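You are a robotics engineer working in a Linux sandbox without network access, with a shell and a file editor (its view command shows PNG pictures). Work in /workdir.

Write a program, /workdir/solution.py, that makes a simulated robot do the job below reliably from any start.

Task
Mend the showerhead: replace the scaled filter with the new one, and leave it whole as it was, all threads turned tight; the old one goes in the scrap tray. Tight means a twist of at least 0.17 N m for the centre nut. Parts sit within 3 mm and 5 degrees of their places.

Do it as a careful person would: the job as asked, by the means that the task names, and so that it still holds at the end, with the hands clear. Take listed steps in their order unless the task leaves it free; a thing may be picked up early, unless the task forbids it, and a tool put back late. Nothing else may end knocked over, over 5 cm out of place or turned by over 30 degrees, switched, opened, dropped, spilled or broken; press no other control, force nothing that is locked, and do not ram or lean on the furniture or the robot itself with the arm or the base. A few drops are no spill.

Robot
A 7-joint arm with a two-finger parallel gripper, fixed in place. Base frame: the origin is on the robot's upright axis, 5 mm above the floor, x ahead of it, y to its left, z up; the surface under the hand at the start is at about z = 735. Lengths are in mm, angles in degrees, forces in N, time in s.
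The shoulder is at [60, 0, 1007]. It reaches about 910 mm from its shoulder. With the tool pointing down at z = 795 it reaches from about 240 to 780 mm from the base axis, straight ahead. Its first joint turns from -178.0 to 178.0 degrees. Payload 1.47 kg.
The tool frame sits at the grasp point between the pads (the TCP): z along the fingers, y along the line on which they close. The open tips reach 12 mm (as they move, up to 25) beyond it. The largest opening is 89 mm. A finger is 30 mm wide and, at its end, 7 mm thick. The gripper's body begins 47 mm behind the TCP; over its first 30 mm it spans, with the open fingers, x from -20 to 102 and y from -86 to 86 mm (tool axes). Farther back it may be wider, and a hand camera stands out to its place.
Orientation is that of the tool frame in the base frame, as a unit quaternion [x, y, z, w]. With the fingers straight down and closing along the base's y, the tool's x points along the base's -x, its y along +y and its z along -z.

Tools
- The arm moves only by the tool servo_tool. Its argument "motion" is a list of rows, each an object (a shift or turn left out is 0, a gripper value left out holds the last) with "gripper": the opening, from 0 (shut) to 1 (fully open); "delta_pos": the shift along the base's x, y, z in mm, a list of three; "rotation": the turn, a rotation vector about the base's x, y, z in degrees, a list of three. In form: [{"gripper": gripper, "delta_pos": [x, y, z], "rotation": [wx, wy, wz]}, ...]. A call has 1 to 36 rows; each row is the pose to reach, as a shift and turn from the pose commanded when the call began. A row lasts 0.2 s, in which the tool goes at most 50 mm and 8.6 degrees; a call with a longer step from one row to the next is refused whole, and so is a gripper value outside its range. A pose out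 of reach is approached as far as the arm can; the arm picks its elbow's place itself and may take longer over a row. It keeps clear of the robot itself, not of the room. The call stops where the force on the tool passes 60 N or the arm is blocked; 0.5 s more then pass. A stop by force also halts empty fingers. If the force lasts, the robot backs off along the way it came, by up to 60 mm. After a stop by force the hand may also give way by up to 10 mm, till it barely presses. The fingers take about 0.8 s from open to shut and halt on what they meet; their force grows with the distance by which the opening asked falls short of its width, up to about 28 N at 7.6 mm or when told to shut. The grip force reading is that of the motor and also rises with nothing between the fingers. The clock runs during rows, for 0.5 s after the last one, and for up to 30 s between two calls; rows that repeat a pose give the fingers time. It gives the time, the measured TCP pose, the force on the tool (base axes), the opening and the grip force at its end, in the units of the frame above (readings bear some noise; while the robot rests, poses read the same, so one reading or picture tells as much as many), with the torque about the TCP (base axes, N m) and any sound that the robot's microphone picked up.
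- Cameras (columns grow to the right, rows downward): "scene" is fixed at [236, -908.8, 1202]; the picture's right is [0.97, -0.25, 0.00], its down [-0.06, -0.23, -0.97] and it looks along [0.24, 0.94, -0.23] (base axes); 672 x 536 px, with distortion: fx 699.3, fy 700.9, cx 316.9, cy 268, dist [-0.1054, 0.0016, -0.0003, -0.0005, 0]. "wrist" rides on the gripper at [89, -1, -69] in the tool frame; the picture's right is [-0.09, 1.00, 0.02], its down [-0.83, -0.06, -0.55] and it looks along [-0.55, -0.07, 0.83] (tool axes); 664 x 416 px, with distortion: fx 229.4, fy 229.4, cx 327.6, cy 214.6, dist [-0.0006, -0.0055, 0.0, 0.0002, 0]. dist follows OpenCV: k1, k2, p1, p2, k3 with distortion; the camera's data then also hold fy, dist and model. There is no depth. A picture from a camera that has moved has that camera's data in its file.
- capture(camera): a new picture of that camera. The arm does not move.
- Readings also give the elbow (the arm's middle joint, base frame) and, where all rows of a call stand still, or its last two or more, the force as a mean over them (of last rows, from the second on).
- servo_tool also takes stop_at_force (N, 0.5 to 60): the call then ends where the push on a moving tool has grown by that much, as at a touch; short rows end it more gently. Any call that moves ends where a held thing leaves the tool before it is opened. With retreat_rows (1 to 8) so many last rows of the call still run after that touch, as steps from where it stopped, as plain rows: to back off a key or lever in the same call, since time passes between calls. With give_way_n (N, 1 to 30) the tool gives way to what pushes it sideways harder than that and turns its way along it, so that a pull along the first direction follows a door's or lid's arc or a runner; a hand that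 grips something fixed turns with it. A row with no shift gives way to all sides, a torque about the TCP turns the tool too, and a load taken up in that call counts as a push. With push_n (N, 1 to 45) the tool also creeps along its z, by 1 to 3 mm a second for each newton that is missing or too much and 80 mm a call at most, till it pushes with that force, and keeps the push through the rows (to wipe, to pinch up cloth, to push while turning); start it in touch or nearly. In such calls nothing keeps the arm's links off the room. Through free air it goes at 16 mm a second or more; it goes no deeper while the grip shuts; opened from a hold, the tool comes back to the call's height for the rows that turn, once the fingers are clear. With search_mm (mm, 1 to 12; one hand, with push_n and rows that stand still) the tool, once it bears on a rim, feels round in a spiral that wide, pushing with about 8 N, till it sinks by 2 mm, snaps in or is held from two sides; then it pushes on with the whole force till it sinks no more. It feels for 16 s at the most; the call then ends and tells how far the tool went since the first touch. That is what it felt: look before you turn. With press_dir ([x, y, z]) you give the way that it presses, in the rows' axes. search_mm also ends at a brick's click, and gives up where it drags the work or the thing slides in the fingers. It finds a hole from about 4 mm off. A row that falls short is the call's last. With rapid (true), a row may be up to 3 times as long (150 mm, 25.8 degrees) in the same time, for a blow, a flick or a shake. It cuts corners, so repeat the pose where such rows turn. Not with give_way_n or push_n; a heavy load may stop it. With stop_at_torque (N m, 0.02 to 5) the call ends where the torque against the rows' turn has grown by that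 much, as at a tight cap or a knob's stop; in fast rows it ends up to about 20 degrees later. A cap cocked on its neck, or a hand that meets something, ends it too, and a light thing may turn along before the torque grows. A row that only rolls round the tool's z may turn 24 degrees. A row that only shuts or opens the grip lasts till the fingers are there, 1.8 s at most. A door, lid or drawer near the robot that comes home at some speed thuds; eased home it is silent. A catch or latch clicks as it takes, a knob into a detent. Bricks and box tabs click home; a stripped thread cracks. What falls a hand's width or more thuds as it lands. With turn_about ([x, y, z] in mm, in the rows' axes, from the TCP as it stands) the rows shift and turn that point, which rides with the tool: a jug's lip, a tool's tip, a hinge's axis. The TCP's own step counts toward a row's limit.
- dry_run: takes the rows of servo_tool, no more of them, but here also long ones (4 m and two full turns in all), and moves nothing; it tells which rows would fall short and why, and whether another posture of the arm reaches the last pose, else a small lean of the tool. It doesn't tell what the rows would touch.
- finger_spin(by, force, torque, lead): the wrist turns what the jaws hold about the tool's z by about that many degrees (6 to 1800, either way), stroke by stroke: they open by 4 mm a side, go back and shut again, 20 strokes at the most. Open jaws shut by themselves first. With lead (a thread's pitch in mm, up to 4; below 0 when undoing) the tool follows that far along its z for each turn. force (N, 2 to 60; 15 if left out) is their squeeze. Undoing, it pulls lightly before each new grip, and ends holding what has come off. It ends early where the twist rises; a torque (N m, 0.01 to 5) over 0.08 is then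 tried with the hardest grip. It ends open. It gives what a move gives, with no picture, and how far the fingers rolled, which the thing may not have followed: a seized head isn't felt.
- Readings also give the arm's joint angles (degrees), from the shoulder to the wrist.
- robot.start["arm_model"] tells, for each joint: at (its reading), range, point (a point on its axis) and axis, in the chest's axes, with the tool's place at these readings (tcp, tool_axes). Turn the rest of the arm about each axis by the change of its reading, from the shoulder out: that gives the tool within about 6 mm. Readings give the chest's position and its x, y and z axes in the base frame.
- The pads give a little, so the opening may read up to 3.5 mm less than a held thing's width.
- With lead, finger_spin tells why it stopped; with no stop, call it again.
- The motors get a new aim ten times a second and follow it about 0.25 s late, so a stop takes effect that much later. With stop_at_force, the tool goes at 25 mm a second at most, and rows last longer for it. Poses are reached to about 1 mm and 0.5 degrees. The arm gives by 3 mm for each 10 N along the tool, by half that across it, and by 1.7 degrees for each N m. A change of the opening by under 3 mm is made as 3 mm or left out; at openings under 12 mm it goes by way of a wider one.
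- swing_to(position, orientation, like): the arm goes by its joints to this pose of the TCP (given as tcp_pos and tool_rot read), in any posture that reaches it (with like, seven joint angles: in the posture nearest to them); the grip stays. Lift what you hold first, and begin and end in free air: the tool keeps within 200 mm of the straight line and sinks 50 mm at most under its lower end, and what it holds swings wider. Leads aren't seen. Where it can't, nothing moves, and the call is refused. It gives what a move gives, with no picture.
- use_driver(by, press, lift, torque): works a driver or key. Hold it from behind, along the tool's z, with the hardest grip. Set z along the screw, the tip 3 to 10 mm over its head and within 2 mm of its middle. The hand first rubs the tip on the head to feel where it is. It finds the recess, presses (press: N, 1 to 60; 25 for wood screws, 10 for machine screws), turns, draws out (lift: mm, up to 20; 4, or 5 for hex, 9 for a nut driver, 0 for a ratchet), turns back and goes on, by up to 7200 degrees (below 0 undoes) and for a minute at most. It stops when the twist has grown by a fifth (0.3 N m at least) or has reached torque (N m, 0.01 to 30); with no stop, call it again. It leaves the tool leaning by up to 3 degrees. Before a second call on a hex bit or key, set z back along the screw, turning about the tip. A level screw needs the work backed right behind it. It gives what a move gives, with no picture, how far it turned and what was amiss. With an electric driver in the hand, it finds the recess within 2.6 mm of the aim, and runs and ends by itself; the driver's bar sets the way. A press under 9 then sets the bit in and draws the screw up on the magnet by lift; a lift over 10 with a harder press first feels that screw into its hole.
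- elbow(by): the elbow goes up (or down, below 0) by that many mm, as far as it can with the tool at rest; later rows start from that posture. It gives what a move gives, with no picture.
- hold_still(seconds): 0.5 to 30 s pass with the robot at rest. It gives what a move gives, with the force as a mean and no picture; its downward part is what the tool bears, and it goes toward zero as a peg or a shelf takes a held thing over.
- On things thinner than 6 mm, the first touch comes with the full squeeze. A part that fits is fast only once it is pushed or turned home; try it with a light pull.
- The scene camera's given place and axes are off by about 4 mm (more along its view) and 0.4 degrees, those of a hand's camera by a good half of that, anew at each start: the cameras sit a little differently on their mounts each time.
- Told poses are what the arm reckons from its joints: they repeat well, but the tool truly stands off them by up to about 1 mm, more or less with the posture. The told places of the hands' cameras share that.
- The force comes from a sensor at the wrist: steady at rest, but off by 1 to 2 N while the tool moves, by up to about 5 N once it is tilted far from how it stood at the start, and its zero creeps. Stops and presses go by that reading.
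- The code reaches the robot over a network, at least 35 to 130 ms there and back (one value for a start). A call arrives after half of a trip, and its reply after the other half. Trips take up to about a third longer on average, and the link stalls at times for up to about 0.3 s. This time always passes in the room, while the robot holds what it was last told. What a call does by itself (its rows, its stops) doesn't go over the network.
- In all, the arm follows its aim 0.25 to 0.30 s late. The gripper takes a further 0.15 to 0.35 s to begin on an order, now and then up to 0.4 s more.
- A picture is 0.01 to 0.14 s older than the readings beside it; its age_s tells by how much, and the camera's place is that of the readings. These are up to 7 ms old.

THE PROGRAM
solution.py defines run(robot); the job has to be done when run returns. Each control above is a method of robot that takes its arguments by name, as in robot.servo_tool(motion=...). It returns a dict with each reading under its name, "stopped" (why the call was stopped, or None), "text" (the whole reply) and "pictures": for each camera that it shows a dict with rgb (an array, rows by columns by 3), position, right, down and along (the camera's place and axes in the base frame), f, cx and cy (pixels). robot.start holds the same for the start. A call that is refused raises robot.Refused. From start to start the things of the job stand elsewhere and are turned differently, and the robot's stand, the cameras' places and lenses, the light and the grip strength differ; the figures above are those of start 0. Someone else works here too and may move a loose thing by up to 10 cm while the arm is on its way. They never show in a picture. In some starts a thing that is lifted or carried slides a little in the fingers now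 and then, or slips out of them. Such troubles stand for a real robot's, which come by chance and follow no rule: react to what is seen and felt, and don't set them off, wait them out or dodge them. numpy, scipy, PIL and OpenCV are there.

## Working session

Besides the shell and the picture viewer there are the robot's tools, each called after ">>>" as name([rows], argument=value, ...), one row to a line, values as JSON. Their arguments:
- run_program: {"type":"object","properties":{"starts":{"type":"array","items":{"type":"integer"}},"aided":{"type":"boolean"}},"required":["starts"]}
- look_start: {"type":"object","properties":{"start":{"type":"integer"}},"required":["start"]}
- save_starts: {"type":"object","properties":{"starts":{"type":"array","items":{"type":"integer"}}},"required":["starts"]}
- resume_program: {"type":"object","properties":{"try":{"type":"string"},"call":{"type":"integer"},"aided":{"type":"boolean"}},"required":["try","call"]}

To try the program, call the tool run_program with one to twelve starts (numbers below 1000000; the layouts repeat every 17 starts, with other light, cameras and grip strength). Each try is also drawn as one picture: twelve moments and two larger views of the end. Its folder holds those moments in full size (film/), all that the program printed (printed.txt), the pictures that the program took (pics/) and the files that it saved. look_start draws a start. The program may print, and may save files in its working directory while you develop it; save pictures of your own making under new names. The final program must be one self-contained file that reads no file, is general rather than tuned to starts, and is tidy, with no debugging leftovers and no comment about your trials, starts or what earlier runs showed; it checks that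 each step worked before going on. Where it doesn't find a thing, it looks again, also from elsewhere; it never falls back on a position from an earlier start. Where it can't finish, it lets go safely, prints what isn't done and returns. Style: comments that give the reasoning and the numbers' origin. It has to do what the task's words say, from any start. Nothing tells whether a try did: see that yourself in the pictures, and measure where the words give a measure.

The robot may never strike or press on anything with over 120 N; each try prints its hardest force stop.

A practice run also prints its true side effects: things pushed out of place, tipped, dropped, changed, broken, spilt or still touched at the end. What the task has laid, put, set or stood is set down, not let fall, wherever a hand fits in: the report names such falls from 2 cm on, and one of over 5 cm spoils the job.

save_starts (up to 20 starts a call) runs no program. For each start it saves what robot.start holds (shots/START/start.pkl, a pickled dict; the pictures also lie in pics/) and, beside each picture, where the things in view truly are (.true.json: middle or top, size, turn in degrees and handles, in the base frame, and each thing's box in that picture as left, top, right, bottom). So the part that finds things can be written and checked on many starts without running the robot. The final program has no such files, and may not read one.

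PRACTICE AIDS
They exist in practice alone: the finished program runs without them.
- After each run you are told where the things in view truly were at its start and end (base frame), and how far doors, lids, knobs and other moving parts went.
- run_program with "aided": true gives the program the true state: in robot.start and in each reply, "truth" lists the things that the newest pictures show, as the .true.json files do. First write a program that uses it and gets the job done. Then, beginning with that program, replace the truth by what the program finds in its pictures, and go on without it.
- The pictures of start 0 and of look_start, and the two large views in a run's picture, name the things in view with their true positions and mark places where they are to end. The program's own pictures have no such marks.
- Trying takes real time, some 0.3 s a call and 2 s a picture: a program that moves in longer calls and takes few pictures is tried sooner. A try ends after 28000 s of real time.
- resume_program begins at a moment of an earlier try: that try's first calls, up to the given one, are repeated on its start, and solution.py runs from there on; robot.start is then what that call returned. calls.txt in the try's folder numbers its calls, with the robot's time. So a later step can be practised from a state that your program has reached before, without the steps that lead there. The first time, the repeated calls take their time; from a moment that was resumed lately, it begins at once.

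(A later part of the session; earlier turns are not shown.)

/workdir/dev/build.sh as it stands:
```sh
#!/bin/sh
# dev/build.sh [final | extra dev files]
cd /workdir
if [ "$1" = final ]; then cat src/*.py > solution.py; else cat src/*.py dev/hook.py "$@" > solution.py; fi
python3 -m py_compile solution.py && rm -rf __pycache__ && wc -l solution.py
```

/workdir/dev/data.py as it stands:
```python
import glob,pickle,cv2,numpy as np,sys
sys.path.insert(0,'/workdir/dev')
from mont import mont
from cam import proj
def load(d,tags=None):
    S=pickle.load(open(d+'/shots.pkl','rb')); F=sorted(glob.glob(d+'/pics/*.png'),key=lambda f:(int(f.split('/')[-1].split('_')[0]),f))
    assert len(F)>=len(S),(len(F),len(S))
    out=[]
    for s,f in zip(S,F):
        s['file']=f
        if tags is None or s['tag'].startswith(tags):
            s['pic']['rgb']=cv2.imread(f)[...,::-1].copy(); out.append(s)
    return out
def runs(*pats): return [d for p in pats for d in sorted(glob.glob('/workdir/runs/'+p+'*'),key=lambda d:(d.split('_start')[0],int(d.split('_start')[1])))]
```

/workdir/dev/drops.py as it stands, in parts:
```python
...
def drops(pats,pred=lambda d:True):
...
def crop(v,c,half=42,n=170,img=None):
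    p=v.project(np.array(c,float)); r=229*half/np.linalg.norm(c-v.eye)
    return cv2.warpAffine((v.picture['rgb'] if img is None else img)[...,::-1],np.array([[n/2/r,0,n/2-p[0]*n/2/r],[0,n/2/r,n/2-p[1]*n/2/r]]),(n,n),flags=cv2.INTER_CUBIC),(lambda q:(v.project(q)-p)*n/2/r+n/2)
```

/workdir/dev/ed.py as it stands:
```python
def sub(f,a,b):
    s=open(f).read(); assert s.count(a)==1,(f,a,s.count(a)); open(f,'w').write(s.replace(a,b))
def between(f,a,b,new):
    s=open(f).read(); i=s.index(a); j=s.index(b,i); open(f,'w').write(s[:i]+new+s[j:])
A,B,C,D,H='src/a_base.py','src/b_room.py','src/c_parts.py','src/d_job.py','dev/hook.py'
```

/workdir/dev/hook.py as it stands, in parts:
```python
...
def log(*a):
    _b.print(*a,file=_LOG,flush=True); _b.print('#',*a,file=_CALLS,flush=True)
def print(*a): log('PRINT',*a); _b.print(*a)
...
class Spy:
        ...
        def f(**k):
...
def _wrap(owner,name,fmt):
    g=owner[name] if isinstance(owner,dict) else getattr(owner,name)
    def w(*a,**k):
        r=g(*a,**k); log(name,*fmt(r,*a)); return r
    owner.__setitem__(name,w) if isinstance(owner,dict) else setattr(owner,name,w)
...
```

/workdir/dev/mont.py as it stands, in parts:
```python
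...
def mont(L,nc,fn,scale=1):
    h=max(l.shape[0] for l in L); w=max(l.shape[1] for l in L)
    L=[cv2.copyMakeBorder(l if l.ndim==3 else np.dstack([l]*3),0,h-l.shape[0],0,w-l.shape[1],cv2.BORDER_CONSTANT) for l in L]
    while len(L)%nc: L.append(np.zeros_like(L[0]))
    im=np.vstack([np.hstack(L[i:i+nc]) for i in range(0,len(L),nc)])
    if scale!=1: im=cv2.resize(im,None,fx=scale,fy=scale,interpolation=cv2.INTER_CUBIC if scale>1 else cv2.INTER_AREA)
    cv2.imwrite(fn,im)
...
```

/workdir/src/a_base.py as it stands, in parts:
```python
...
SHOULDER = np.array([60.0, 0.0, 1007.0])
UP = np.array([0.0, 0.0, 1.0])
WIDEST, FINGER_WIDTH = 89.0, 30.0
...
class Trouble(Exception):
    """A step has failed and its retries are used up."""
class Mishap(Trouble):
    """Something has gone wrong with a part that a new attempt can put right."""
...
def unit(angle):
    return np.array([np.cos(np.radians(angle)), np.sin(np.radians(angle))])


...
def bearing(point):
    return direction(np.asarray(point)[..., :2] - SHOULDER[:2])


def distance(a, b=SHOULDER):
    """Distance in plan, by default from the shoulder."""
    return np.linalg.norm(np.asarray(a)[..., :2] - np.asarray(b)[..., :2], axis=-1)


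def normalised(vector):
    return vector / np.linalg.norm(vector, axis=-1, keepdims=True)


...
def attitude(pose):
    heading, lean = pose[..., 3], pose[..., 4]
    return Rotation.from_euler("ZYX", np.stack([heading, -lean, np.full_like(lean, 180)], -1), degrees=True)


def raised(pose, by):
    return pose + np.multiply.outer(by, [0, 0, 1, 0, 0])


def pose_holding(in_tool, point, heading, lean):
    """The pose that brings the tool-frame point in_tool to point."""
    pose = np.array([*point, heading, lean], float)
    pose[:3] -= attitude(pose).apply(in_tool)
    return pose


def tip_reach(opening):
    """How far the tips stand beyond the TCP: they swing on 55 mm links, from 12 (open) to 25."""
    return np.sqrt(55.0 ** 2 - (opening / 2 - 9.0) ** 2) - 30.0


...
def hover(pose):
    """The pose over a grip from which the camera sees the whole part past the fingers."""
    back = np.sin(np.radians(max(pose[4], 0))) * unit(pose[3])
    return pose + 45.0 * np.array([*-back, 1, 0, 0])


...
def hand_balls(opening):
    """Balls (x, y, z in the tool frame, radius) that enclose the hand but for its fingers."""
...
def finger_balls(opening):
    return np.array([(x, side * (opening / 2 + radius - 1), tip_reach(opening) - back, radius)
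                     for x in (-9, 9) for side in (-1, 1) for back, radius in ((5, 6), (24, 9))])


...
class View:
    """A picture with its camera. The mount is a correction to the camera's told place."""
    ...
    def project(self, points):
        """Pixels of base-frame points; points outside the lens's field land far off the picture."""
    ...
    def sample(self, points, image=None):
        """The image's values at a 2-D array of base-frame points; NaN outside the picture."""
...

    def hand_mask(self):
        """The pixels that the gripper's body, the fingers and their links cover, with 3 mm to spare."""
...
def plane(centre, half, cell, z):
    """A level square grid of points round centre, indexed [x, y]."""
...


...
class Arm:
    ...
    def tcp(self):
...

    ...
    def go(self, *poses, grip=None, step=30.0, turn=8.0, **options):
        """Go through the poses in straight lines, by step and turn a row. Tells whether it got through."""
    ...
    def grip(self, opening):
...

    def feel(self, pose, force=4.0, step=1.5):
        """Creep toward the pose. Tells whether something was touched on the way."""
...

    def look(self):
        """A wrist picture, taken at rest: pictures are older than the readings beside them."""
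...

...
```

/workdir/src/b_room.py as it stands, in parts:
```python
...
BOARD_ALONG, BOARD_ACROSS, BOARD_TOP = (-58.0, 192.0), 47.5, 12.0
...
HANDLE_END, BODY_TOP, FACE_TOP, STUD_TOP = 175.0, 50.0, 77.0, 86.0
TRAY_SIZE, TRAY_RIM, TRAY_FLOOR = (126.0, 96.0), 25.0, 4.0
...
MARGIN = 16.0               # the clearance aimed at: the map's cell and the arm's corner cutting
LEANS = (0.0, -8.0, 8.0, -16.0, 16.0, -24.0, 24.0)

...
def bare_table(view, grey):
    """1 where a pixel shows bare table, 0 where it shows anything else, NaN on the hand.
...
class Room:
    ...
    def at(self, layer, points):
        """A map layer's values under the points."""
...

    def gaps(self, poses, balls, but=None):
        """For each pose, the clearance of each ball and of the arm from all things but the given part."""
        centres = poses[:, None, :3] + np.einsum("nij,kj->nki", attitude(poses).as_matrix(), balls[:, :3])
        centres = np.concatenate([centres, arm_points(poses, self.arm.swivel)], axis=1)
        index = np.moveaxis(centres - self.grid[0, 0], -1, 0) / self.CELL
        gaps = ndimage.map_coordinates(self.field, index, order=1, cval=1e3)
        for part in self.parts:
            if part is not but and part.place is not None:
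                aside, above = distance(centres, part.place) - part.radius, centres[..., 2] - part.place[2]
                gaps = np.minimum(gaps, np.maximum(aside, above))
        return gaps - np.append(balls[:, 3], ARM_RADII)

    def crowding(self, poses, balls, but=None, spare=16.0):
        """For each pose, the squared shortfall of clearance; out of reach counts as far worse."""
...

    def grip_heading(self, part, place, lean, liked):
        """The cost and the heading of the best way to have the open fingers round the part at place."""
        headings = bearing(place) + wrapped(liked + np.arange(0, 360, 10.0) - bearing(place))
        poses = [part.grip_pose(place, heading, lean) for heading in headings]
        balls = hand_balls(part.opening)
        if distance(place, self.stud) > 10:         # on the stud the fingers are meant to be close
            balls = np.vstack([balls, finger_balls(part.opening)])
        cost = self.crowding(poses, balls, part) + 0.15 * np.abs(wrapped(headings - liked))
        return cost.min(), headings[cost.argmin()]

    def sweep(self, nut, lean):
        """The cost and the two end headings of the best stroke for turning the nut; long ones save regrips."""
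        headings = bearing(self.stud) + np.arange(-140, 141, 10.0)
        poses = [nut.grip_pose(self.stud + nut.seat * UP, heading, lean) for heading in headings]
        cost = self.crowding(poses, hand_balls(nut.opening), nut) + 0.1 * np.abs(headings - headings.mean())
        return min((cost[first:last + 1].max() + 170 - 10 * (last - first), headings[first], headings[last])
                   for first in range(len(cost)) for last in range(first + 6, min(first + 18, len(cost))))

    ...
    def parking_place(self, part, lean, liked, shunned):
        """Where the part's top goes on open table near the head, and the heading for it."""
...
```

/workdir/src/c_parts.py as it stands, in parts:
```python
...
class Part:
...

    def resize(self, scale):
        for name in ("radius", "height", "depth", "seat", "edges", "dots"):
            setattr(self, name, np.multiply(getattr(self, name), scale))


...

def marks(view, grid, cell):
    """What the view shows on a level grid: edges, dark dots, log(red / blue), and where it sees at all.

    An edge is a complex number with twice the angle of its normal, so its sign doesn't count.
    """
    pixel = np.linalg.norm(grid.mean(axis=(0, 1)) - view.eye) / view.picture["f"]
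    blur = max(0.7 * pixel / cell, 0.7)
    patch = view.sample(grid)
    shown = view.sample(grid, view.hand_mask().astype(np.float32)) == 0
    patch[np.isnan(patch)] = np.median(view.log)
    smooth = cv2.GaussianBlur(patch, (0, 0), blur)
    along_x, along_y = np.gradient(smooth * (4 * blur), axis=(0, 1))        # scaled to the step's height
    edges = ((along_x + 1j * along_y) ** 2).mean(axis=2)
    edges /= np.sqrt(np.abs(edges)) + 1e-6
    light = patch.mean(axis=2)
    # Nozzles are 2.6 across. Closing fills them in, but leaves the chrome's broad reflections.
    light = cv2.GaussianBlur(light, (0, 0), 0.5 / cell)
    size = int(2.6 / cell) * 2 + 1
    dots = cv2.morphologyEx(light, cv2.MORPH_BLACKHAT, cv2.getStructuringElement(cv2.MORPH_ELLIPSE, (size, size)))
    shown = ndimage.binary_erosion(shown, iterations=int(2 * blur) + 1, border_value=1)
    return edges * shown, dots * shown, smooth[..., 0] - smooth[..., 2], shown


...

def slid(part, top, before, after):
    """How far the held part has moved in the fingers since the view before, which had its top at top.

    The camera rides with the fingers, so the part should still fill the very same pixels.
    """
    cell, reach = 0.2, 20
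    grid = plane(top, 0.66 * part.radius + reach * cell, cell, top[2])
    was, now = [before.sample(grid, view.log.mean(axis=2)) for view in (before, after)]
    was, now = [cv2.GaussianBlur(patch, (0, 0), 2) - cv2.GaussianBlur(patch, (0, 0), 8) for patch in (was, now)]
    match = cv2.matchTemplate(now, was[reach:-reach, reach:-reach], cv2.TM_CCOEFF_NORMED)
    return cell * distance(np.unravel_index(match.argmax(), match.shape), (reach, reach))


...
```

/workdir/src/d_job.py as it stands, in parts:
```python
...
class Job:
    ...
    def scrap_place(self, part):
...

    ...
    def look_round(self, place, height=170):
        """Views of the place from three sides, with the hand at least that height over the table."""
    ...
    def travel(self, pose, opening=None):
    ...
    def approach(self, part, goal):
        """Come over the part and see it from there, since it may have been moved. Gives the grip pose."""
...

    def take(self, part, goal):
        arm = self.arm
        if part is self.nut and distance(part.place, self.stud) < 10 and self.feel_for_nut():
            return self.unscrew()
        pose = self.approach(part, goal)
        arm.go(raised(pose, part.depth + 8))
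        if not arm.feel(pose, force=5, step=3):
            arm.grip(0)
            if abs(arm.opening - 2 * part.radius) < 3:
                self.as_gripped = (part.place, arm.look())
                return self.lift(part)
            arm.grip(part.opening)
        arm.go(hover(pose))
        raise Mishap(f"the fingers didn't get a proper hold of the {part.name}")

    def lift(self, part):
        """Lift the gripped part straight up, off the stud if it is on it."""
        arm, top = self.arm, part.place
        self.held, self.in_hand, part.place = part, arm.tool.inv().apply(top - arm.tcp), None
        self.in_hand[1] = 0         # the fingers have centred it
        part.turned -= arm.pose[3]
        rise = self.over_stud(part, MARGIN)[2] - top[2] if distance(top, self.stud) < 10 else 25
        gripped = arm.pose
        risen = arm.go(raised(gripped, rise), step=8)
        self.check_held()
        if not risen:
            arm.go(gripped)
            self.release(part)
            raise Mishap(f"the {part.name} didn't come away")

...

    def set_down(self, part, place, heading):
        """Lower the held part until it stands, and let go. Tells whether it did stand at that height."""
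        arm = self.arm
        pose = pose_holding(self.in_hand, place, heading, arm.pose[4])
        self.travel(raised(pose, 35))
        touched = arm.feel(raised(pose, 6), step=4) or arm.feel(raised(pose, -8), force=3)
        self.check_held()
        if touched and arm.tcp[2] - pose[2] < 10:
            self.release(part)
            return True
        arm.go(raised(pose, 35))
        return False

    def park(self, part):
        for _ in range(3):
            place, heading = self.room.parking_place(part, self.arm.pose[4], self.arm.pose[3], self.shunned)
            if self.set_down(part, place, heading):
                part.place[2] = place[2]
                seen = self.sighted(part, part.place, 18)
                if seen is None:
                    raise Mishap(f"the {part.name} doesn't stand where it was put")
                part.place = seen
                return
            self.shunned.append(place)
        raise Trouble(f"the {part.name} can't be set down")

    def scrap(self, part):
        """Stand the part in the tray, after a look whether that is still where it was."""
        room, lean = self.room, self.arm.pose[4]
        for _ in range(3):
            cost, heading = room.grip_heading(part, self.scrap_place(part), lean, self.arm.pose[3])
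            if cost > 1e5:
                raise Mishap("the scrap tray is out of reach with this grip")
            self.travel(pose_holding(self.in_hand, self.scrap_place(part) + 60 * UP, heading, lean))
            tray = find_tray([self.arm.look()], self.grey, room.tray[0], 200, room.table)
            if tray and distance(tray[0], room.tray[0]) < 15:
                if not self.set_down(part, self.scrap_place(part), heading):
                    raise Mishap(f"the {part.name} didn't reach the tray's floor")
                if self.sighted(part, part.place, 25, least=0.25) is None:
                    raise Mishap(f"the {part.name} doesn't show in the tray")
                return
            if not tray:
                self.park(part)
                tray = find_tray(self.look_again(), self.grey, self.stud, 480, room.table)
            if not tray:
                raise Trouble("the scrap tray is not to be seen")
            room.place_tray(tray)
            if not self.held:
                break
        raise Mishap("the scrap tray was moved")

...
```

View /workdir/tmp/m.png

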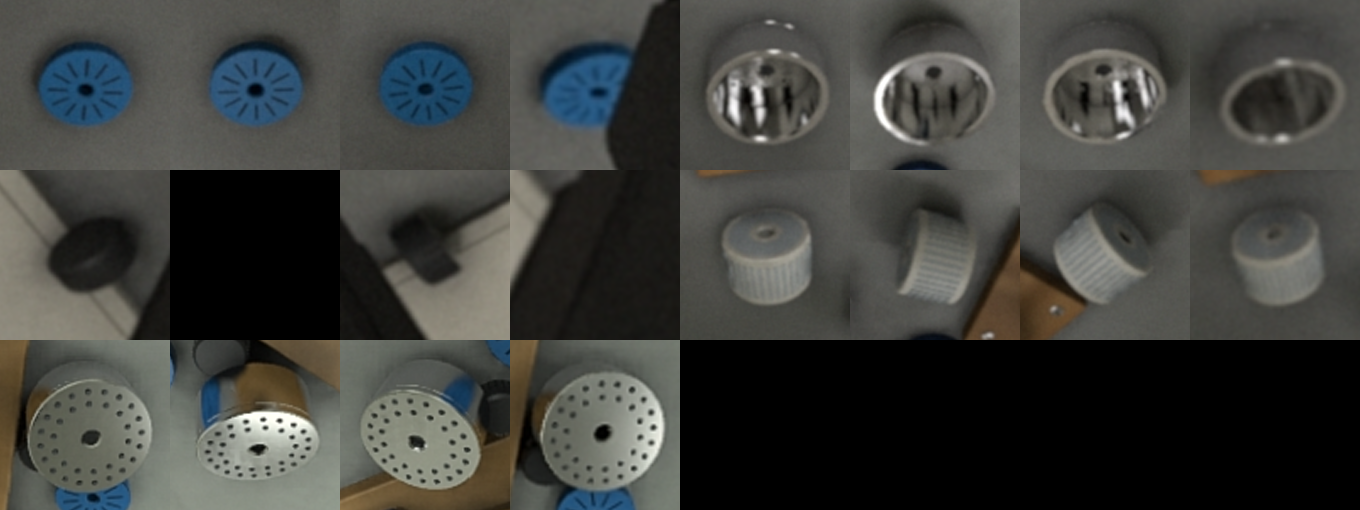

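```bash
cd /workdir && python3 - <<'E'
exec(open('dev/ed.py').read())
between(C,'def marks(view','    light = patch.mean(axis=2)','''def edge_map(log, blur):
    """An image's edges as complex numbers: the step's height, and twice the angle of its normal."""
    along_0, along_1 = np.gradient(cv2.GaussianBlur(log, (0, 0), blur) * (4 * blur), axis=(0, 1))
    edges = ((along_0 + 1j * along_1) ** 2).mean(axis=2)
    return edges / (np.sqrt(np.abs(edges)) + 1e-6)


def marks(view, grid, cell):
    """What the view shows on a flat grid: edges, dark dots, log(red / blue), and where it sees at all."""
    pixel = np.linalg.norm(grid.mean(axis=(0, 1)) - view.eye) / view.picture["f"]
    blur = max(0.7 * pixel / cell, 0.7)
    patch = view.sample(grid)
    shown = view.sample(grid, view.hand_mask().astype(np.float32)) == 0
    patch[np.isnan(patch)] = np.median(view.log)
''')
sub(C,'''    light = patch.mean(axis=2)
    # Nozzles are 2.6 across. Closing fills them in, but leaves the chrome's broad reflections.
    light = cv2.GaussianBlur(light, (0, 0), 0.5 / cell)''','''    # Nozzles are 2.6 across. Closing fills them in, but leaves the chrome's broad reflections.
    light = cv2.GaussianBlur(patch.mean(axis=2), (0, 0), 0.5 / cell)''')
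sub(C,"return edges * shown, dots * shown, smooth[..., 0] - smooth[..., 2], shown","return edge_map(patch, blur) * shown, dots * shown, patch[..., 0] - patch[..., 2], shown")
sub(C,'''    def resize(self''','''    def drop(self, tilt):
        """How far its lowest point lies under its centre at that tilt."""
        return np.abs(unit(tilt)).T @ [self.height / 2, self.radius]

    def resize(self''')
sub(C,'def slid(part','''def outline_scores(part, views, edges, bodies):
    """For each body (centre and axis), from 0 to 1, how fully the views show the part's outline there."""
    # In a frame with x toward the eye: the near rim, the half of the far rim that shows, and the two flanks.
    rim, half = unit(np.arange(-82.5, 270, 15)).T, part.height / 2
    outline = np.array([(*(part.radius * spoke), z, -spoke[1], spoke[0], 0)
                        for z, spokes in ((half, rim), (-half, rim[:12])) for spoke in spokes]
                       + [(0, y, z, 0, 0, 1) for y in (-part.radius, part.radius) for z in (-half / 2, 0, half / 2)])
    total = count = 0
    for view, image in zip(views, edges):
        sight = view.eye - bodies[:, :3]
        axis = bodies[:, 3:] * np.sign((bodies[:, 3:] * sight).sum(axis=1, keepdims=True))
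        aside = normalised(np.cross(axis, sight))
        frames = np.stack([np.cross(aside, axis), aside, axis], axis=1)
        points = bodies[:, None, :3] + outline[:, :3] @ frames
        course = (view.project(points + outline[:, 3:] @ frames) - view.project(points)) @ [1j, 1]
        match = -(view.sample(points, image) @ [1, 1j] * np.exp(-2j * np.angle(course))).real
        total, count = total + np.nansum(match, axis=1), count + np.isfinite(match).sum(axis=1)
    return total / (count + 0.1 * len(views) * len(outline))


def fit_body(part, views, centres):
    """Fit the part, however it lies, near any of the centres. Gives score, centre and axis."""
    axes = [(*(np.sin(tilt) * unit(angle)), np.cos(tilt))
            for tilt, step in ((0, 360), (0.35, 60), (0.75, 36), (np.pi / 2, 40)) for angle in range(0, 360, step)]
    bodies = np.array([(*centre, *axis) for centre in centres for axis in axes])
    pixel = np.linalg.norm(centres.mean(axis=0) - views[0].eye) / views[0].picture["f"]
    chance = np.random.default_rng(0)
    # Keep the best and scatter new ones round them, ever closer and on ever sharper edges.
    for spread in 2.5 * 0.75 ** np.arange(9):
        edges = []
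        for view in views:
            image = np.where(view.hand_mask(), np.nan, edge_map(view.log, max(0.6 * spread / pixel, 0.7)))
            edges.append(np.float32(np.dstack([image.real, image.imag]) / (np.abs(image) + 0.2)[..., None]))
        scores = np.concatenate([outline_scores(part, views, edges, bodies[first:first + 5000])
                                 for first in range(0, len(bodies), 5000)])
        best = bodies[np.argsort(-scores)[:int(60 * spread)]]
        bodies = np.repeat(best, 30, axis=0)
        bodies += chance.normal(0, 0.7 * spread, bodies.shape) * np.repeat([1, 1 / part.radius], 3)
        bodies[:, 3:] = normalised(bodies[:, 3:])
    return scores.max(), best[0, :3], best[0, 3:]


def likely_cells(views, grey, part, grid):
    """The grid points at which most views show something other than bare table, and of the part's hue."""
    bare = np.array([view.sample(grid, bare_table(view, grey)) for view in views])
    warmth = np.array([view.sample(grid, cv2.GaussianBlur(view.log, (0, 0), 1.5) - grey) for view in views]) @ [1, 0, -1]
    count = np.isfinite(bare).sum(axis=0)
    alike = ((warmth > part.warmth[0]) & (warmth < part.warmth[1]) & (bare < 0.8)).sum(axis=0)
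    return (alike > 0.3 * count) & ((bare > 0.8).sum(axis=0) <= 0.2 * count) & (count >= min(2, len(views)))


def slid(part''')
sub(B,'''    def gaps(self''','''    def resting_places(self, part, middle, half):
        """A grid of points round middle, and which of them could be the centre of the part lying loose."""
        grid = np.vstack([plane(middle, half, 4.0, self.table + z) for z in np.arange(part.height / 2, STUD_TOP, 4)])
        reach = np.hypot(part.radius, part.height / 2)
        index = np.moveaxis(grid - self.grid[0, 0], -1, 0) / self.CELL
        gap = ndimage.map_coordinates(self.field, index, order=1, cval=1e3)
        # It rests on the table or, where the map is exact, on the rig or the tray.
        exact = (distance(grid, self.stud) < HANDLE_END) | (distance(grid, self.tray[0]) < TRAY_SIZE[1])
        exact &= self.at(ndimage.maximum_filter(self.heights, 13), grid) <= STUD_TOP
        possible = (gap > 0) & ((grid[..., 2] < self.table + reach) | exact & (gap < reach))
        for other in self.parts:
            if other is not part:
                possible &= (distance(grid, other.place) > other.radius) | (grid[..., 2] > other.place[2] + 2)
        return grid, possible

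    def gaps(self''')
E
cat > dev/t21.py <<'E'
exec(open('dev/drops.py').read())
def draw(im,f,p,c,a,col):
    u=normalised(np.cross(a,[.3,.5,.1])); v=np.cross(a,u); r=unit(np.arange(0,360,20.)).T*p.radius
    for z in (-1,1):
        for q in f(c+z*a*p.height/2+r@[u,v]): cv2.circle(im,(int(q[0]),int(q[1])),1,col,-1)
out=[]
for d in drops(sys.argv[1:]):
    p=d['p']; room=d['room']; tc=np.array(d['t']['centre'],float); line=[d['name'][9:],p.name[-6:],'tilt',d['t']['tilt']]
    for V,mid,half in ((d['wide'],d['at'],170),(d['close'],tc+[4,-3,0],24)):
        if not V: continue
        t0=time.time(); grid,ok=room.resting_places(p,mid,half); cs=grid[ok&likely_cells(V,d['grey'],p,grid)]
        if not len(cs): line+=['| none']; continue
        s,c,a=fit_body(p,V,cs)
        line+=['| n',len(cs),'near %.0f'%np.linalg.norm(cs-tc,axis=1).min(),'s %.2f'%s,'err',(c-tc).round(),'tilt %.0f'%np.degrees(np.arccos(abs(a[2]))),'%.0fs'%(time.time()-t0)]
    print(*line)
E
python3 dev/t21.py 023
```

```text
1/drop0 y face tilt 0 | n 9848 near 2 s 0.37 err [0. 1. 1.] tilt 3 5s
1/drop1 r disc tilt 180 | n 988 near 11 s 0.52 err [-0. -0. -1.] tilt 2 1s | n 456 near 1 s 0.56 err [ 0.  0. -0.] tilt 0 1s
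1/drop2 filter tilt 0 | n 6224 near 2 s 0.51 err [-1. -1. -1.] tilt 2 4s
102/drop0 y face tilt 0 | n 11433 near 2 s 0.36 err [ 1. -1.  0.] tilt 3 6s
102/drop1 r disc tilt 0 | n 2558 near 3 s 0.57 err [1. 0. 0.] tilt 4 2s
102/drop2 filter tilt 0 | n 9027 near 3 s 0.53 err [ 1. -0.  1.] tilt 2 5s
102/drop3 re nut tilt 0 | n 6293 near 2 s 0.44 err [ 1.  0. -0.] tilt 14 4s
102/drop4 y face tilt 0 | n 12015 near 2 s 0.36 err [ 1.  1. -1.] tilt 2 6s
108/drop0 y face tilt 180 | n 7634 near 1 s 0.37 err [-3.  4. -5.] tilt 11 4s | n 795 near 1 s 0.41 err [-1.  1. -2.] tilt 3 1s
108/drop1 r disc tilt 0 | n 1497 near 1 s 0.52 err [-0.  1. -1.] tilt 3 1s
108/drop2 filter tilt 0 | n 4718 near 2 s 0.52 err [-1.  1. -1.] tilt 1 3s
108/drop3 re nut tilt 90 | n 5047 near 108 s 0.37 err [-172.  228.   -1.] tilt 50 3s | n 6 near 5 s 0.45 err [ 3.  1. -3.] tilt 62 1s
108/drop4 r disc tilt 0 | n 1500 near 1 s 0.52 err [-0.  1. -1.] tilt 3 1s
108/drop5 filter tilt 90 | n 6758 near 1 s 0.46 err [-1.  1. -0.] tilt 89 4s | n 385 near 1 s 0.41 err [-1.  1. -1.] tilt 90 1s
108/drop6 r disc tilt 0 | n 2561 near 1 s 0.42 err [ 0.  0. -1.] tilt 4 2s
111/drop0 y face tilt 0 | n 12068 near 2 s 0.36 err [ 1.  0. -1.] tilt 1 6s
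111/drop1 r disc tilt 0 | n 1484 near 3 s 0.58 err [ 1.  0. -1.] tilt 1 1s
111/drop2 filter tilt 0 | n 6590 near 2 s 0.53 err [ 1. -0. -0.] tilt 1 4s
111/drop3 re nut tilt 0 | n 6548 near 2 s 0.53 err [ 1.  0. -1.] tilt 10 4s
111/drop4 y face tilt 16 | n 13217 near 3 s 0.49 err [ 0.  0. -0.] tilt 14 7s | n 859 near 2 s 0.45 err [-0.  0. -1.] tilt 16 1s
111/drop5 r disc tilt 0 | n 1651 near 2 s 0.58 err [ 1.  0. -1.] tilt 3 2s
```

```bash
cd /workdir && python3 - <<'E'
exec(open('dev/ed.py').read())
sub(B,'''LEANS = (0.0''','''LEAN_RANGE = (-32.0, 58.0)  # beyond these the camera, or the box behind the hand, would meet the table
LEANS = (0.0''')
sub(B,'''    def sweep(self''','''    def righting_grip(self, part, centre, axis):
        """The grip pose across a fallen part's tilt, the lean that rights it best, and the tilt left then."""
        choices = []
        for heading in bearing(centre) + np.arange(-140, 141, 4.0):
            needed = np.degrees(np.arctan2(axis[:2] @ unit(heading), axis[2]))
            skew = np.degrees(np.arcsin(abs(axis[:2] @ unit(heading + 90))))
            for lean in np.linspace(*LEAN_RANGE, 19):
                # The tips pass its centre by 7 where the table lets them.
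                pose = pose_holding([0, 0, tip_reach(2 * part.radius) - 7], centre, heading, lean)
                corner = np.abs(unit(lean)) @ [tip_reach(2 * part.radius), FINGER_WIDTH / 2]
                pose[2] = max(pose[2], self.table + corner + 1.5)
                final = np.clip(lean + needed, *LEAN_RANGE)
                left = abs(lean + needed - final)
                choices.append((pose, final, left, 20 * skew ** 2 + 2 * left ** 2 + 0.1 * (lean ** 2 + final ** 2)))
        poses, finals, lefts, cost = map(np.array, zip(*choices))
        cost += self.crowding(poses, np.vstack([hand_balls(part.opening), finger_balls(part.opening)]), part)
        if cost.min() > 1e5:
            raise Trouble(f"the {part.name} lies out of reach")
        return poses[cost.argmin()], finals[cost.argmin()], lefts[cost.argmin()]

    def sweep(self''')
between(D,'''        pose = self.approach(part, goal)
''','    def lift(self','''        self.grasp(part, self.approach(part, goal), part.depth + 8)
        self.as_gripped = (part.place, self.arm.look())
        self.lift(part)

    def grasp(self, part, pose, start):
        """Feel down to the pose from start over it, and shut the fingers on the part."""
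        arm = self.arm
        arm.go(raised(pose, start))
        if not arm.feel(pose, force=5, step=3) or arm.tcp[2] - pose[2] < 0.4 * part.depth:
            arm.grip(0)
            if abs(arm.opening - 2 * part.radius) < 3:
                return
            arm.grip(part.opening)
        arm.go(hover(pose))
        raise Mishap(f"the fingers didn't get a proper hold of the {part.name}")

    def stand_up(self, part, centre, axis):
        """Park a fallen part, turned upright by the hand's lean. From upside down it only gets to its side."""
        pose, lean, tilt = self.room.righting_grip(part, centre, axis)
        self.travel(raised(pose, part.radius + 25), part.opening)
        self.grasp(part, pose, part.radius + 20)
        # Carry it by the point that will be its height over the table once it is down.
        upward = (attitude(pose) * attitude(np.append(pose[:4], lean)).inv()).apply(UP)
        part.place = centre + (part.height - part.drop(tilt)) * upward
        self.lift(part)
        self.park(part, lean)

''')
sub(D,'''    def take(self, part, goal):
        arm = self.arm
''','''    def take(self, part, goal):
''')
sub(D,'''    def set_down(self, part, place, heading):''','''    def set_down(self, part, place, heading, lean):''')
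sub(D,'''place, heading, arm.pose[4])
        self.travel(raised(pose, 35))''','''place, heading, lean)
        self.travel(raised(pose, 35))''')
sub(D,'''    def park(self, part):
        for _ in range(3):
            place, heading = self.room.parking_place(part, self.arm.pose[4], self.arm.pose[3], self.shunned)
            if self.set_down(part, place, heading):''','''    def park(self, part, lean=None):
        lean = self.arm.pose[4] if lean is None else lean
        for _ in range(3):
            place, heading = self.room.parking_place(part, lean, self.arm.pose[3], self.shunned)
            if self.set_down(part, place, heading, lean):''')
sub(D,'self.scrap_place(part), heading):','self.scrap_place(part), heading, lean):')
E
cat > dev/extra_lay.py <<'E'

# dev: lay parts on their side, flipped and on the board's edge, and record how they look
def _nm(p): return {'new filter':'filter'}.get(p.name,p.name)
def _tr(p): return _SPY.truth.get(_nm(p))
_N=[0]
def _record(j,p,what):
    a=j.arm; at=p.place.copy(); _SPY.truth.pop(_nm(p),None)
    i0=len(_SPY.pics); V=j.look_round(p.place,100); t=_tr(p)
    if not t: log('DROP',p.name,what,'lost'); raise Trouble('lost')
    tc=np.array(t['centre'],float); g,ok=j.room.resting_places(p,tc,12); s,c,ax=fit_body(p,V,g[ok]); ax=ax*np.sign(ax[2])
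    p.place=np.array([*c[:2],c[2]+p.drop(t['tilt'])])
    log('DROP',p.name,what,'tilt',t['tilt'],'fit %.2f tilt %.0f'%(s,np.degrees(np.arccos(ax[2]))),'err',c-tc,'moved %.0f'%distance(at,tc))
    _pk.dump(dict(part=p.name,at=at,t=t,i=(i0,i0,len(_SPY.pics)),mount=a.mount,grey=j.grey,parts=[dict(q.__dict__) for q in j.parts],room={k:v for k,v in j.room.__dict__.items() if k not in('arm','parts','field')}),open('drop%02d.pkl'%_N[0],'wb')); _N[0]+=1
    return c,ax
def _quiet(f,*a):
    try: f(*a)
    except Mishap as e:
        if "doesn't stand" not in str(e): raise
def _lay(j):
    rng=np.random.default_rng(int(j.stud[0]*100)); a=j.arm
    for p in (j.nut,j.face,j.new,j.disc):
        try:
            j.take(p,j.seat)
            side=np.sign(unit(j.handle+90)@(SHOULDER-j.stud)[:2])
            xy=j.stud[:2]+unit(j.handle+90)*side*(BOARD_ACROSS+p.radius*rng.uniform(.4,.8))+unit(j.handle)*rng.uniform(-50,-40)
            pl=np.append(xy,j.room.table+p.height+11); j.set_down(p,pl,j.room.grip_heading(p,pl,a.pose[4],a.pose[3])[1],a.pose[4])
            c,ax=_record(j,p,'edge'); j.stand_up(p,c,ax); log('DROP',p.name,'righted',_tr(p)['tilt'])
            if p is j.disc: continue
            _quiet(j.stand_up,p,p.place-UP*p.height/2,np.append(unit(rng.uniform(0,360)),0))
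            c,ax=_record(j,p,'side')
            _quiet(j.stand_up,p,c,ax); c,ax=_record(j,p,'end')
        except Trouble as e:
            log('DROP err',p.name,e)
            if j.held: _quiet(j.park,j.held)
_steps=Job.steps
Job.steps=lambda s:_steps(s)[:6]+[('lay',lambda:_lay(s))]
_wrap(Room,'righting_grip',lambda r,*a:(r,'roll %.0f'%(r[0][3]-bearing(r[0]))))
E
dev/build.sh dev/extra_lay.py
```

```text
1604 solution.py
```

>>> run_program(starts=[1,3,4], aided=true)

```text
start 1: the program ran to its end; ended at 780 s after 494 calls; force stops 0; side effects: none; picture: runs/024_start1/film.png
truly, at the start (base frame, mm): filter middle [507.0, 559.0, 764.0], turned 5.0 degrees; spray face middle [539.0, 398.0, 815.0], turned -89.0 degrees; centre nut middle [539.0, 398.0, 837.0], turned 92.0 degrees; scrap top [662.0, 137.0, 754.0], turned -78.0 degrees; toilet roll middle [400.0, 253.0, 799.0], turned 34.0 degrees; scrap tray middle [662.0, 137.0, 762.0], turned -78.0 degrees
truly, at the end (base frame, mm): filter middle [542.0, 136.0, 771.0], turned -38.0 degrees; spreader disc middle [347.0, 531.0, 754.0], turned -89.0 degrees; spray face middle [310.0, 422.0, 764.0], turned -118.0 degrees; scaled filter middle [539.0, 398.0, 802.0], turned -89.0 degrees; scrap top [662.0, 137.0, 754.0], turned -78.0 degrees; scrap tray middle [662.0, 137.0, 762.0], turned -78.0 degrees; toilet roll middle [400.0, 253.0, 799.0], turned 34.0 degrees; leaflet middle [879.0, 314.0, 886.0], turned -81.0 degrees
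The showerhead is mended.

start 3: the program crashed; ended at 469 s after 298 calls; force stops 0; side effects: sh face is still touched; picture: runs/024_start3/film.png
truly, at the start (base frame, mm): filter middle [489.0, 339.0, 750.0], turned -103.0 degrees; spray face middle [579.0, 278.0, 798.0], turned -97.0 degrees; centre nut middle [579.0, 278.0, 819.0], turned 171.0 degrees; scrap top [684.0, 15.0, 741.0], turned -102.0 degrees; shower gel bottle middle [444.0, 2.0, 830.0], turned 110.0 degrees; scrap tray middle [684.0, 15.0, 750.0], turned -102.0 degrees; brown bottle middle [358.0, 264.0, 798.0], turned 140.0 degrees
truly, at the end (base frame, mm): filter middle [489.0, 340.0, 750.0], turned -103.0 degrees; spreader disc middle [676.0, 159.0, 742.0], turned -98.0 degrees; spray face middle [515.0, 333.0, 797.0], turned 23.0 degrees; centre nut middle [529.0, 334.0, 750.0], turned -148.0 degrees; scaled filter middle [579.0, 278.0, 786.0], turned -97.0 degrees; scrap top [684.0, 15.0, 741.0], turned -102.0 degrees; junior shampoo bottle middle [520.0, 461.0, 840.0], turned -88.0 degrees; brown bottle middle [358.0, 264.0, 798.0], turned 140.0 degrees; shower gel bottle middle [444.0, 2.0, 830.0], turned 110.0 degrees; scrap tray middle [684.0, 15.0, 750.0], turned -102.0 degrees; leaflet middle [863.0, 114.0, 863.0], turned -100.0 degrees
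Traceback (most recent call last):
  File "solution.py", line 1563, in run
    try: _run(_SPY)
         ~~~~^^^^^^
  File "solution.py", line 1494, in run
    persist(steps[0][1])
    ~~~~~~~^^^^^^^^^^^^^
  File "solution.py", line 1483, in persist
    return step()
  File "solution.py", line 1603, in <lambda>
    Job.steps=lambda s:_steps(s)[:6]+[('lay',lambda:_lay(s))]
                                                    ~~~~^^^
  File "solution.py", line 1594, in _lay
    c,ax=_record(j,p,'edge'); j.stand_up(p,c,ax); log('DROP',p.name,'righted',_tr(p)['tilt'])
         ~~~~~~~^^^^^^^^^^^^
  File "solution.py", line 1574, in _record
    a=j.arm; at=p.place.copy(); _SPY.truth.pop(_nm(p),None)
                ^^^^^^^^^^^^
AttributeError: 'NoneType' object has no attribute 'copy'

start 4: the program crashed; ended at 555 s after 322 calls; force stops 0; side effects: sh disc is still touched; picture: runs/024_start4/film.png
truly, at the start (base frame, mm): filter middle [631.0, 300.0, 755.0], turned 66.0 degrees; spray face middle [526.0, 32.0, 805.0], turned -90.0 degrees; centre nut middle [526.0, 32.0, 828.0], turned -45.0 degrees; scrap top [648.0, -238.0, 745.0], turned -80.0 degrees; tumbler middle [489.0, -456.0, 787.0], turned -11.0 degrees; scrap tray middle [648.0, -238.0, 753.0], turned -80.0 degrees
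truly, at the end (base frame, mm): filter middle [631.0, 300.0, 755.0], turned 66.0 degrees; spreader disc middle [464.0, 78.0, 792.0], turned -160.0 degrees; spray face middle [657.0, 38.0, 755.0], turned 170.0 degrees; centre nut middle [458.0, 73.0, 753.0], turned -83.0 degrees; scaled filter middle [526.0, 32.0, 792.0], turned -90.0 degrees; scrap top [648.0, -238.0, 745.0], turned -80.0 degrees; brown bottle middle [449.0, 160.0, 802.0], turned -80.0 degrees; scrap tray middle [648.0, -238.0, 753.0], turned -80.0 degrees; leaflet middle [850.0, 34.0, 876.0], turned -91.0 degrees
Traceback (most recent call last):
  File "solution.py", line 1563, in run
    try: _run(_SPY)
         ~~~~^^^^^^
  File "solution.py", line 1494, in run
    persist(steps[0][1])
    ~~~~~~~^^^^^^^^^^^^^
  File "solution.py", line 1483, in persist
    return step()
  File "solution.py", line 1603, in <lambda>
    Job.steps=lambda s:_steps(s)[:6]+[('lay',lambda:_lay(s))]
                                                    ~~~~^^^
  File "solution.py", line 1594, in _lay
    c,ax=_record(j,p,'edge'); j.stand_up(p,c,ax); log('DROP',p.name,'righted',_tr(p)['tilt'])
         ~~~~~~~^^^^^^^^^^^^
  File "solution.py", line 1574, in _record
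    a=j.arm; at=p.place.copy(); _SPY.truth.pop(_nm(p),None)
                ^^^^^^^^^^^^
AttributeError: 'NoneType' object has no attribute 'copy'
```

```bash
cd /workdir && for f in runs/024_*/log.txt; do grep -h "^DROP\|^righting\|^SUM\|Error" $f | sed 's/array//; s/DROP //; s/righting_grip/   rg/' | tr -s ' ' | cut -c1-130; done
```

```text
centre nut edge tilt 38 fit 0.46 tilt 35 err [ 0.47 0.28 -1.16] moved 3
 rg (([465.27, 435.83, 779.53, 6.26, 48. ]), 12.625916733500958, 0.0) roll -41
centre nut righted 0
 rg (([427.51, 460.11, 780.78, 8.02, -32. ]), 58.0, 0.0) roll -43
centre nut side tilt 90 fit 0.47 tilt 88 err [-0.58 -0. -1.44] moved 3
 rg (([418.64, 459.2 , 779.29, -55.79, -7. ]), 58.0, 23.34429863945212) roll -108
centre nut end tilt 180 fit 0.53 tilt 3 err [-0.64 -0.06 -0.12] moved 0
spray face edge tilt 14 fit 0.47 tilt 12 err [-0.78 0.17 -0.88] moved 4
 rg (([465.21, 438.01, 784.35, 175.38, 8. ]), 20.053588403410863, 0.0) roll 128
err spray face the spray face doesn't stand where it was put
new filter edge tilt 22 fit 0.58 tilt 22 err [-0.49 0.22 0.19] moved 4
 rg (([472.39, 436.26, 786.9 , 182.67, 3. ]), 25.072820786465197, 0.0) roll 136
new filter righted 0
 rg (([549.41, 141.78, 779.82, 51.57, -32. ]), 58.0, 0.0) roll 35
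err new filter the arm was stopped on its way
err spreader disc the arm was stopped on its way
SUM calls 494 t 779.8 j [ 86. 93. 160. 176.] swivel 0 elbow 279 F 8 tw 0 []
centre nut edge tilt 37 fit 0.44 tilt 33 err [-0.06 0.74 -1.25] moved 2
 rg (([526.76, 334.91, 766.53, 175.52, -7. ]), 26.380915123730865, 0.0) roll 140
err centre nut the fingers didn't get a proper hold of the centre nut
AttributeError: 'NoneType' object has no attribute 'copy'
SUM calls 298 t 468.6 j [ 43. 34. 31. 120.] swivel 0 elbow 67 F 7 tw 0 []
centre nut edge tilt 90 fit 0.53 tilt 89 err [-0.33 0.22 -0.48] moved 16
 rg (([467.14, 73.62, 772.21, 2.43, -32. ]), 56.85523396315014, 0.0) roll -8
err centre nut the fingers didn't get a proper hold of the centre nut
spray face edge tilt 15 fit 0.47 tilt 14 err [-0.48 0.07 -0.15] moved 1
 rg (([461.63, 74.51, 775.29, -40.89, -22. ]), -32.0, 1.3480407110437582) roll -51
spray face righted 0
 rg (([654.13, 44.9 , 769.35, 111.62, -32. ]), 58.0, 0.0) roll 107
err spray face the arm was stopped on its way
err new filter the arm was stopped on its way
AttributeError: 'NoneType' object has no attribute 'copy'
SUM calls 322 t 554.8 j [ 54. 37. 48. 141.] swivel 0 elbow 56 F 8 tw 0 []
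```

```bash
cd /workdir; for r in 1 3 4; do grep -m2 -B5 "^# DROP err" runs/024_start$r/mycalls.txt | cut -c1-290 | sed 's/mean force.*//; s/Tz.* o / o /' | grep -v "hold \|choose_grip"; done
```

```text
417 serv grip/release 653.9 (([314.9,421.9,778.4,175.4,20.1]),([-0.9,-0.3,-0.])) F [-0.2, -0.5, 0.0]  o 69.1 j3 44.3 
418 serv release/set_down 654.9 (([330.3,420.7,823.4,175.4,20.1]),([-0.3,-0.1,0.3])) F [-0.5, -0.9, -0.4]  o 69.1 j3 46.8
# release spray face [309.44 421.94 779.08] over table 0.17 over seat [-229.     23.59  -49.97] in hand [4.53 0.   0.94] t 654.9
# fit_top pic55 sighted/park spray face [310.07 424.92 778.9 ] off [0.64 2.98] k 1.000 s 0.23 true [310.0, 422.0, 779.0] tilt 0 yaw -118.0
# DROP err spray face the spray face doesn't stand where it was put
--
481 elbo keep_elbow/travel 766.1  F [-0.3, -0.9, -0.3]  o 88.8 j3 30.9 out of reach, approached as far as the arm can: row 1
482 serv travel/look_round 768.3 (([524.7,157.2,970.2,130.5,0.]),([30.9,-9.5,-120.3])) F [-0.4, -0.8, -0.4]  o 88.8 j3 92.6 out of reach, approached as far as the arm can: row 8 (row 8: joint 6, 7 at its end (1 is at the shoulder); sh
483 elbo keep_elbow/travel 769.1  F [-0.2, -1.1, -0.1]  o 88.8 j3 92.5 out of reach, approached as far as the arm can: row 1
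484 serv travel/look_round 769.9 (([555.6,147.7,879.9,54.,0.2]),([-2.4,-0.2,-10.8])) F [-0.5, -0.8, 0.0]  o 88.8 j3 92.0 out of reach, approached as far as the arm can: row 1 (row 1: joint 6, 7 at its end (1 is at the shoulder); sh
# DROP err new filter the arm was stopped on its way
281 serv grip/travel 433.6 (([505.2,348.3,1017.5,150.3,0.]),([-0.3,-0.1,0.])) F [0.1, -0.4, -0.1]  o 40.1 j3 32.6 
282 serv travel/stand_up 436.8 (([526.8,334.9,803.7,175.5,-7.]),([-0.2,0.1,0.3])) F [0.1, 0.0, -0.2]  o 40.1 j3 28.3
283 serv grasp/stand_up 437.5 (([526.8,334.9,798.7,175.5,-7.]),([-0.2,-0.1,-0.])) F [0.1, -0.3, 0.0]  o 40.1 j3 28.0
284 serv feel/grasp 440.5 (([526.8,334.9,766.5,175.5,-7.]),([0.,0.3,5.1])) F [-0.3, -0.8, 0.4]  o 40.1 j3 26.3
285 serv grasp/stand_up 441.5 (([526.8,334.9,811.5,175.5,-7.]),([0.1,-0.2,-0.1])) F [0.0, -0.3, -0.1]  o 40.1 j3 28.9
261 serv grip/travel 429.1 (([456.7,98.3,961.7,125.1,0.]),([-0.5,-0.3,-0.1])) F [-0.1, -0.5, 0.1]  o 41.3 j3 -30.2 
262 serv travel/stand_up 434.9 (([467.1,73.6,810.,2.4,-32.]),([-0.2,-0.5,0.1])) F [-0.5, -0.2, -0.4]  o 41.3 j3 -26.7
263 serv grasp/stand_up 435.8 (([467.1,73.6,805.,2.4,-32.]),([-0.3,-0.4,-0.2])) F [-0.5, -0.3, -0.7]  o 41.3 j3 -26.5
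264 serv feel/grasp 438.2 (([467.1,73.6,772.2,2.4,-32.]),([-0.5,0.4,13.7])) F [-0.5, -0.3, -0.6]  o 41.3 j3 -25.7
265 serv grasp/stand_up 439.3 (([467.1,73.6,817.2,2.4,-32.]),([-1.,-0.3,0.3])) F [-0.6, -0.2, -0.8]  o 41.3 j3 -26.4
--
# DROP spray face righted 0
# righting_grip (array([654.13,  44.9 , 769.35, 111.62, -32.  ]), 58.0, 0.0) roll 107
304 serv grip/travel 519.9 (([661.8,31.6,816.,-60.9,-32.]),([-0.1,-0.2,-0.1])) F [-1.1, -0.2, -0.6]  o 72.9 j3 -28.1 
305 serv travel/stand_up 524.9 (([654.7,43.9,816.,85.1,-32.]),([0.4,-4.6,24.2])) F [-1.0, -0.4, -0.8]  o 72.9 j3 -21.1 out of reach, approached as far as the arm can: row 20 (row 20: the arm is stretched; short by 16.0 mm and 7.0
306 serv travel/stand_up 526.2 (([655.1,39.3,870.2,-27.7,-31.8]),([-2.4,-0.1,-0.4])) F [-1.0, -0.4, -1.0]  o 72.9 j3 -18.0
# DROP err spray face the arm was stopped on its way
```

```bash
cd /workdir && awk '$1>=462 && $1<=481' runs/024_start1/mycalls.txt | grep -v "^#\|hold " | cut -c1-260 | sed 's/mean force.*//; s/F \[.* o / o /'; grep -A1 "^305 " runs/024_start4/mycalls.txt | head -1 | cut -c130-400; python3 - <<'E'
exec(open('dev/drops.py').read())
S=load('runs/024_start1')
print([ (j['at'],j['range']) for j in S[0]['state']['arm_model']['joints']] if 'joints' in S[0]['state']['arm_model'] else S[0]['state']['arm_model'])
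out=[]
for d in drops(['024']):
    if d['part']=='centre nut': out+=[crop(v,d['t']['centre'],24,img=np.uint8(255*(v.picture['rgb']/255.)**.6))[0] for v in (d['close']*3)[:3]]
s=S[55]; out.append(crop(View(s['pic'],s['state']),np.array([310,422,779.]))[0])
mont(out,6,'tmp/m.png')
E
```

```text
462 serv travel/stand_up 731.6 (([549.4,141.8,825.6,51.6,-32.]),([-0.1,0.5,-0.3]))  o 57.1 j3 0.0
463 serv grasp/stand_up 732.4 (([549.4,141.8,820.6,51.6,-32.]),([-0.2,0.4,0.4]))  o 57.1 j3 0.0
464 serv feel/grasp 735.8 (([549.4,141.8,779.8,51.6,-32.]),([-0.6,0.1,-0.1]))  o 57.1 j3 0.1
465 serv grip/grasp 737.7 (([549.4,141.8,779.8,51.6,-32.]),([-0.5,0.2,-0.1]))  o 42.0 j3 0.1 
466 serv lift/stand_up 739.1 (([549.4,141.8,804.8,51.6,-32.]),([-0.9,0.,-0.6]))  o 42.0 j3 0.2
467 serv travel/set_down 742.6 (([534.6,122.1,807.8,51.6,58.]),([-0.3,0.4,0.2]))  o 42.0 j3 46.0
468 serv feel/set_down 745.4 (([534.6,122.1,778.8,51.6,58.]),([-0.1,0.1,0.8]))  o 42.0 j3 42.5
469 serv grip/release 746.6 (([534.6,122.1,779.6,51.6,58.]),([-0.1,0.1,0.1]))  o 54.0 j3 42.5 
470 serv release/set_down 747.6 (([510.9,92.2,824.6,51.6,58.]),([-0.7,1.2,-0.2]))  o 54.0 j3 45.3
473 serv grip/travel 749.9 (([510.9,92.2,824.6,51.6,58.]),([-0.6,-0.2,-0.5]))  o 88.8 j3 45.1 
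474 serv travel/look_round 757.2 (([539.2,104.8,850.2,-99.5,0.]),([-0.8,0.5,-0.2]))  o 88.8 j3 27.2
477 elbo keep_elbow/travel 759.2   o 88.8 j3 27.2 out of reach, approached as far as the arm can: row 1
478 serv travel/look_round 763.8 (([573.1,142.4,850.2,15.5,0.]),([-0.4,0.4,-0.3]))  o 88.8 j3 52.8
481 elbo keep_elbow/travel 766.1   o 88.8 j3 30.9 out of reach, approached as far as the arm can: row 1
t of reach, approached as far as the arm can: row 20 (row 20: the arm is stretched; short by 16.0 mm and 7.0
{'at': [43.56, -12.44, -3.14, 114.49, -0.65, 78.04, -139.33], 'range': [[-175.0, 175.0], [-116.0, 118.0], [-175.0, 175.0], [-3.0, 181.0], [-175.0, 175.0], [-95.0, 178.0], [-175.0, 175.0]], 'point': [[60.0, 0.0, 0.0], [60.0, 0.0, 0.0], [14.3, -43.5, 286.1], [53.3, -10.3, 297.4], [320.4, 217.7, 301.6], [320.4, 217.7, 301.6], [377.9, 267.1, 204.5]], 'axis': [[0.0, 0.0, 1.0], [-0.6891, 0.7246, 0.0], [-0.1561, -0.1484, 0.9765], [-0.6493, 0.7605, 0.0118], [0.7421, 0.6368, -0.209], [-0.6511, 0.759, 0.0007], [-0.0019, -0.0006, -1.0]], 'slides': [False, False, False, False, False, False, False], 'tcp': [377.6, 267.0, 54.7], 'tool_axes': [[-1.0, 0.0008, 0.0019], [0.0008, 1.0, -0.0006], [-0.0019, -0.0006, -1.0]]}
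```

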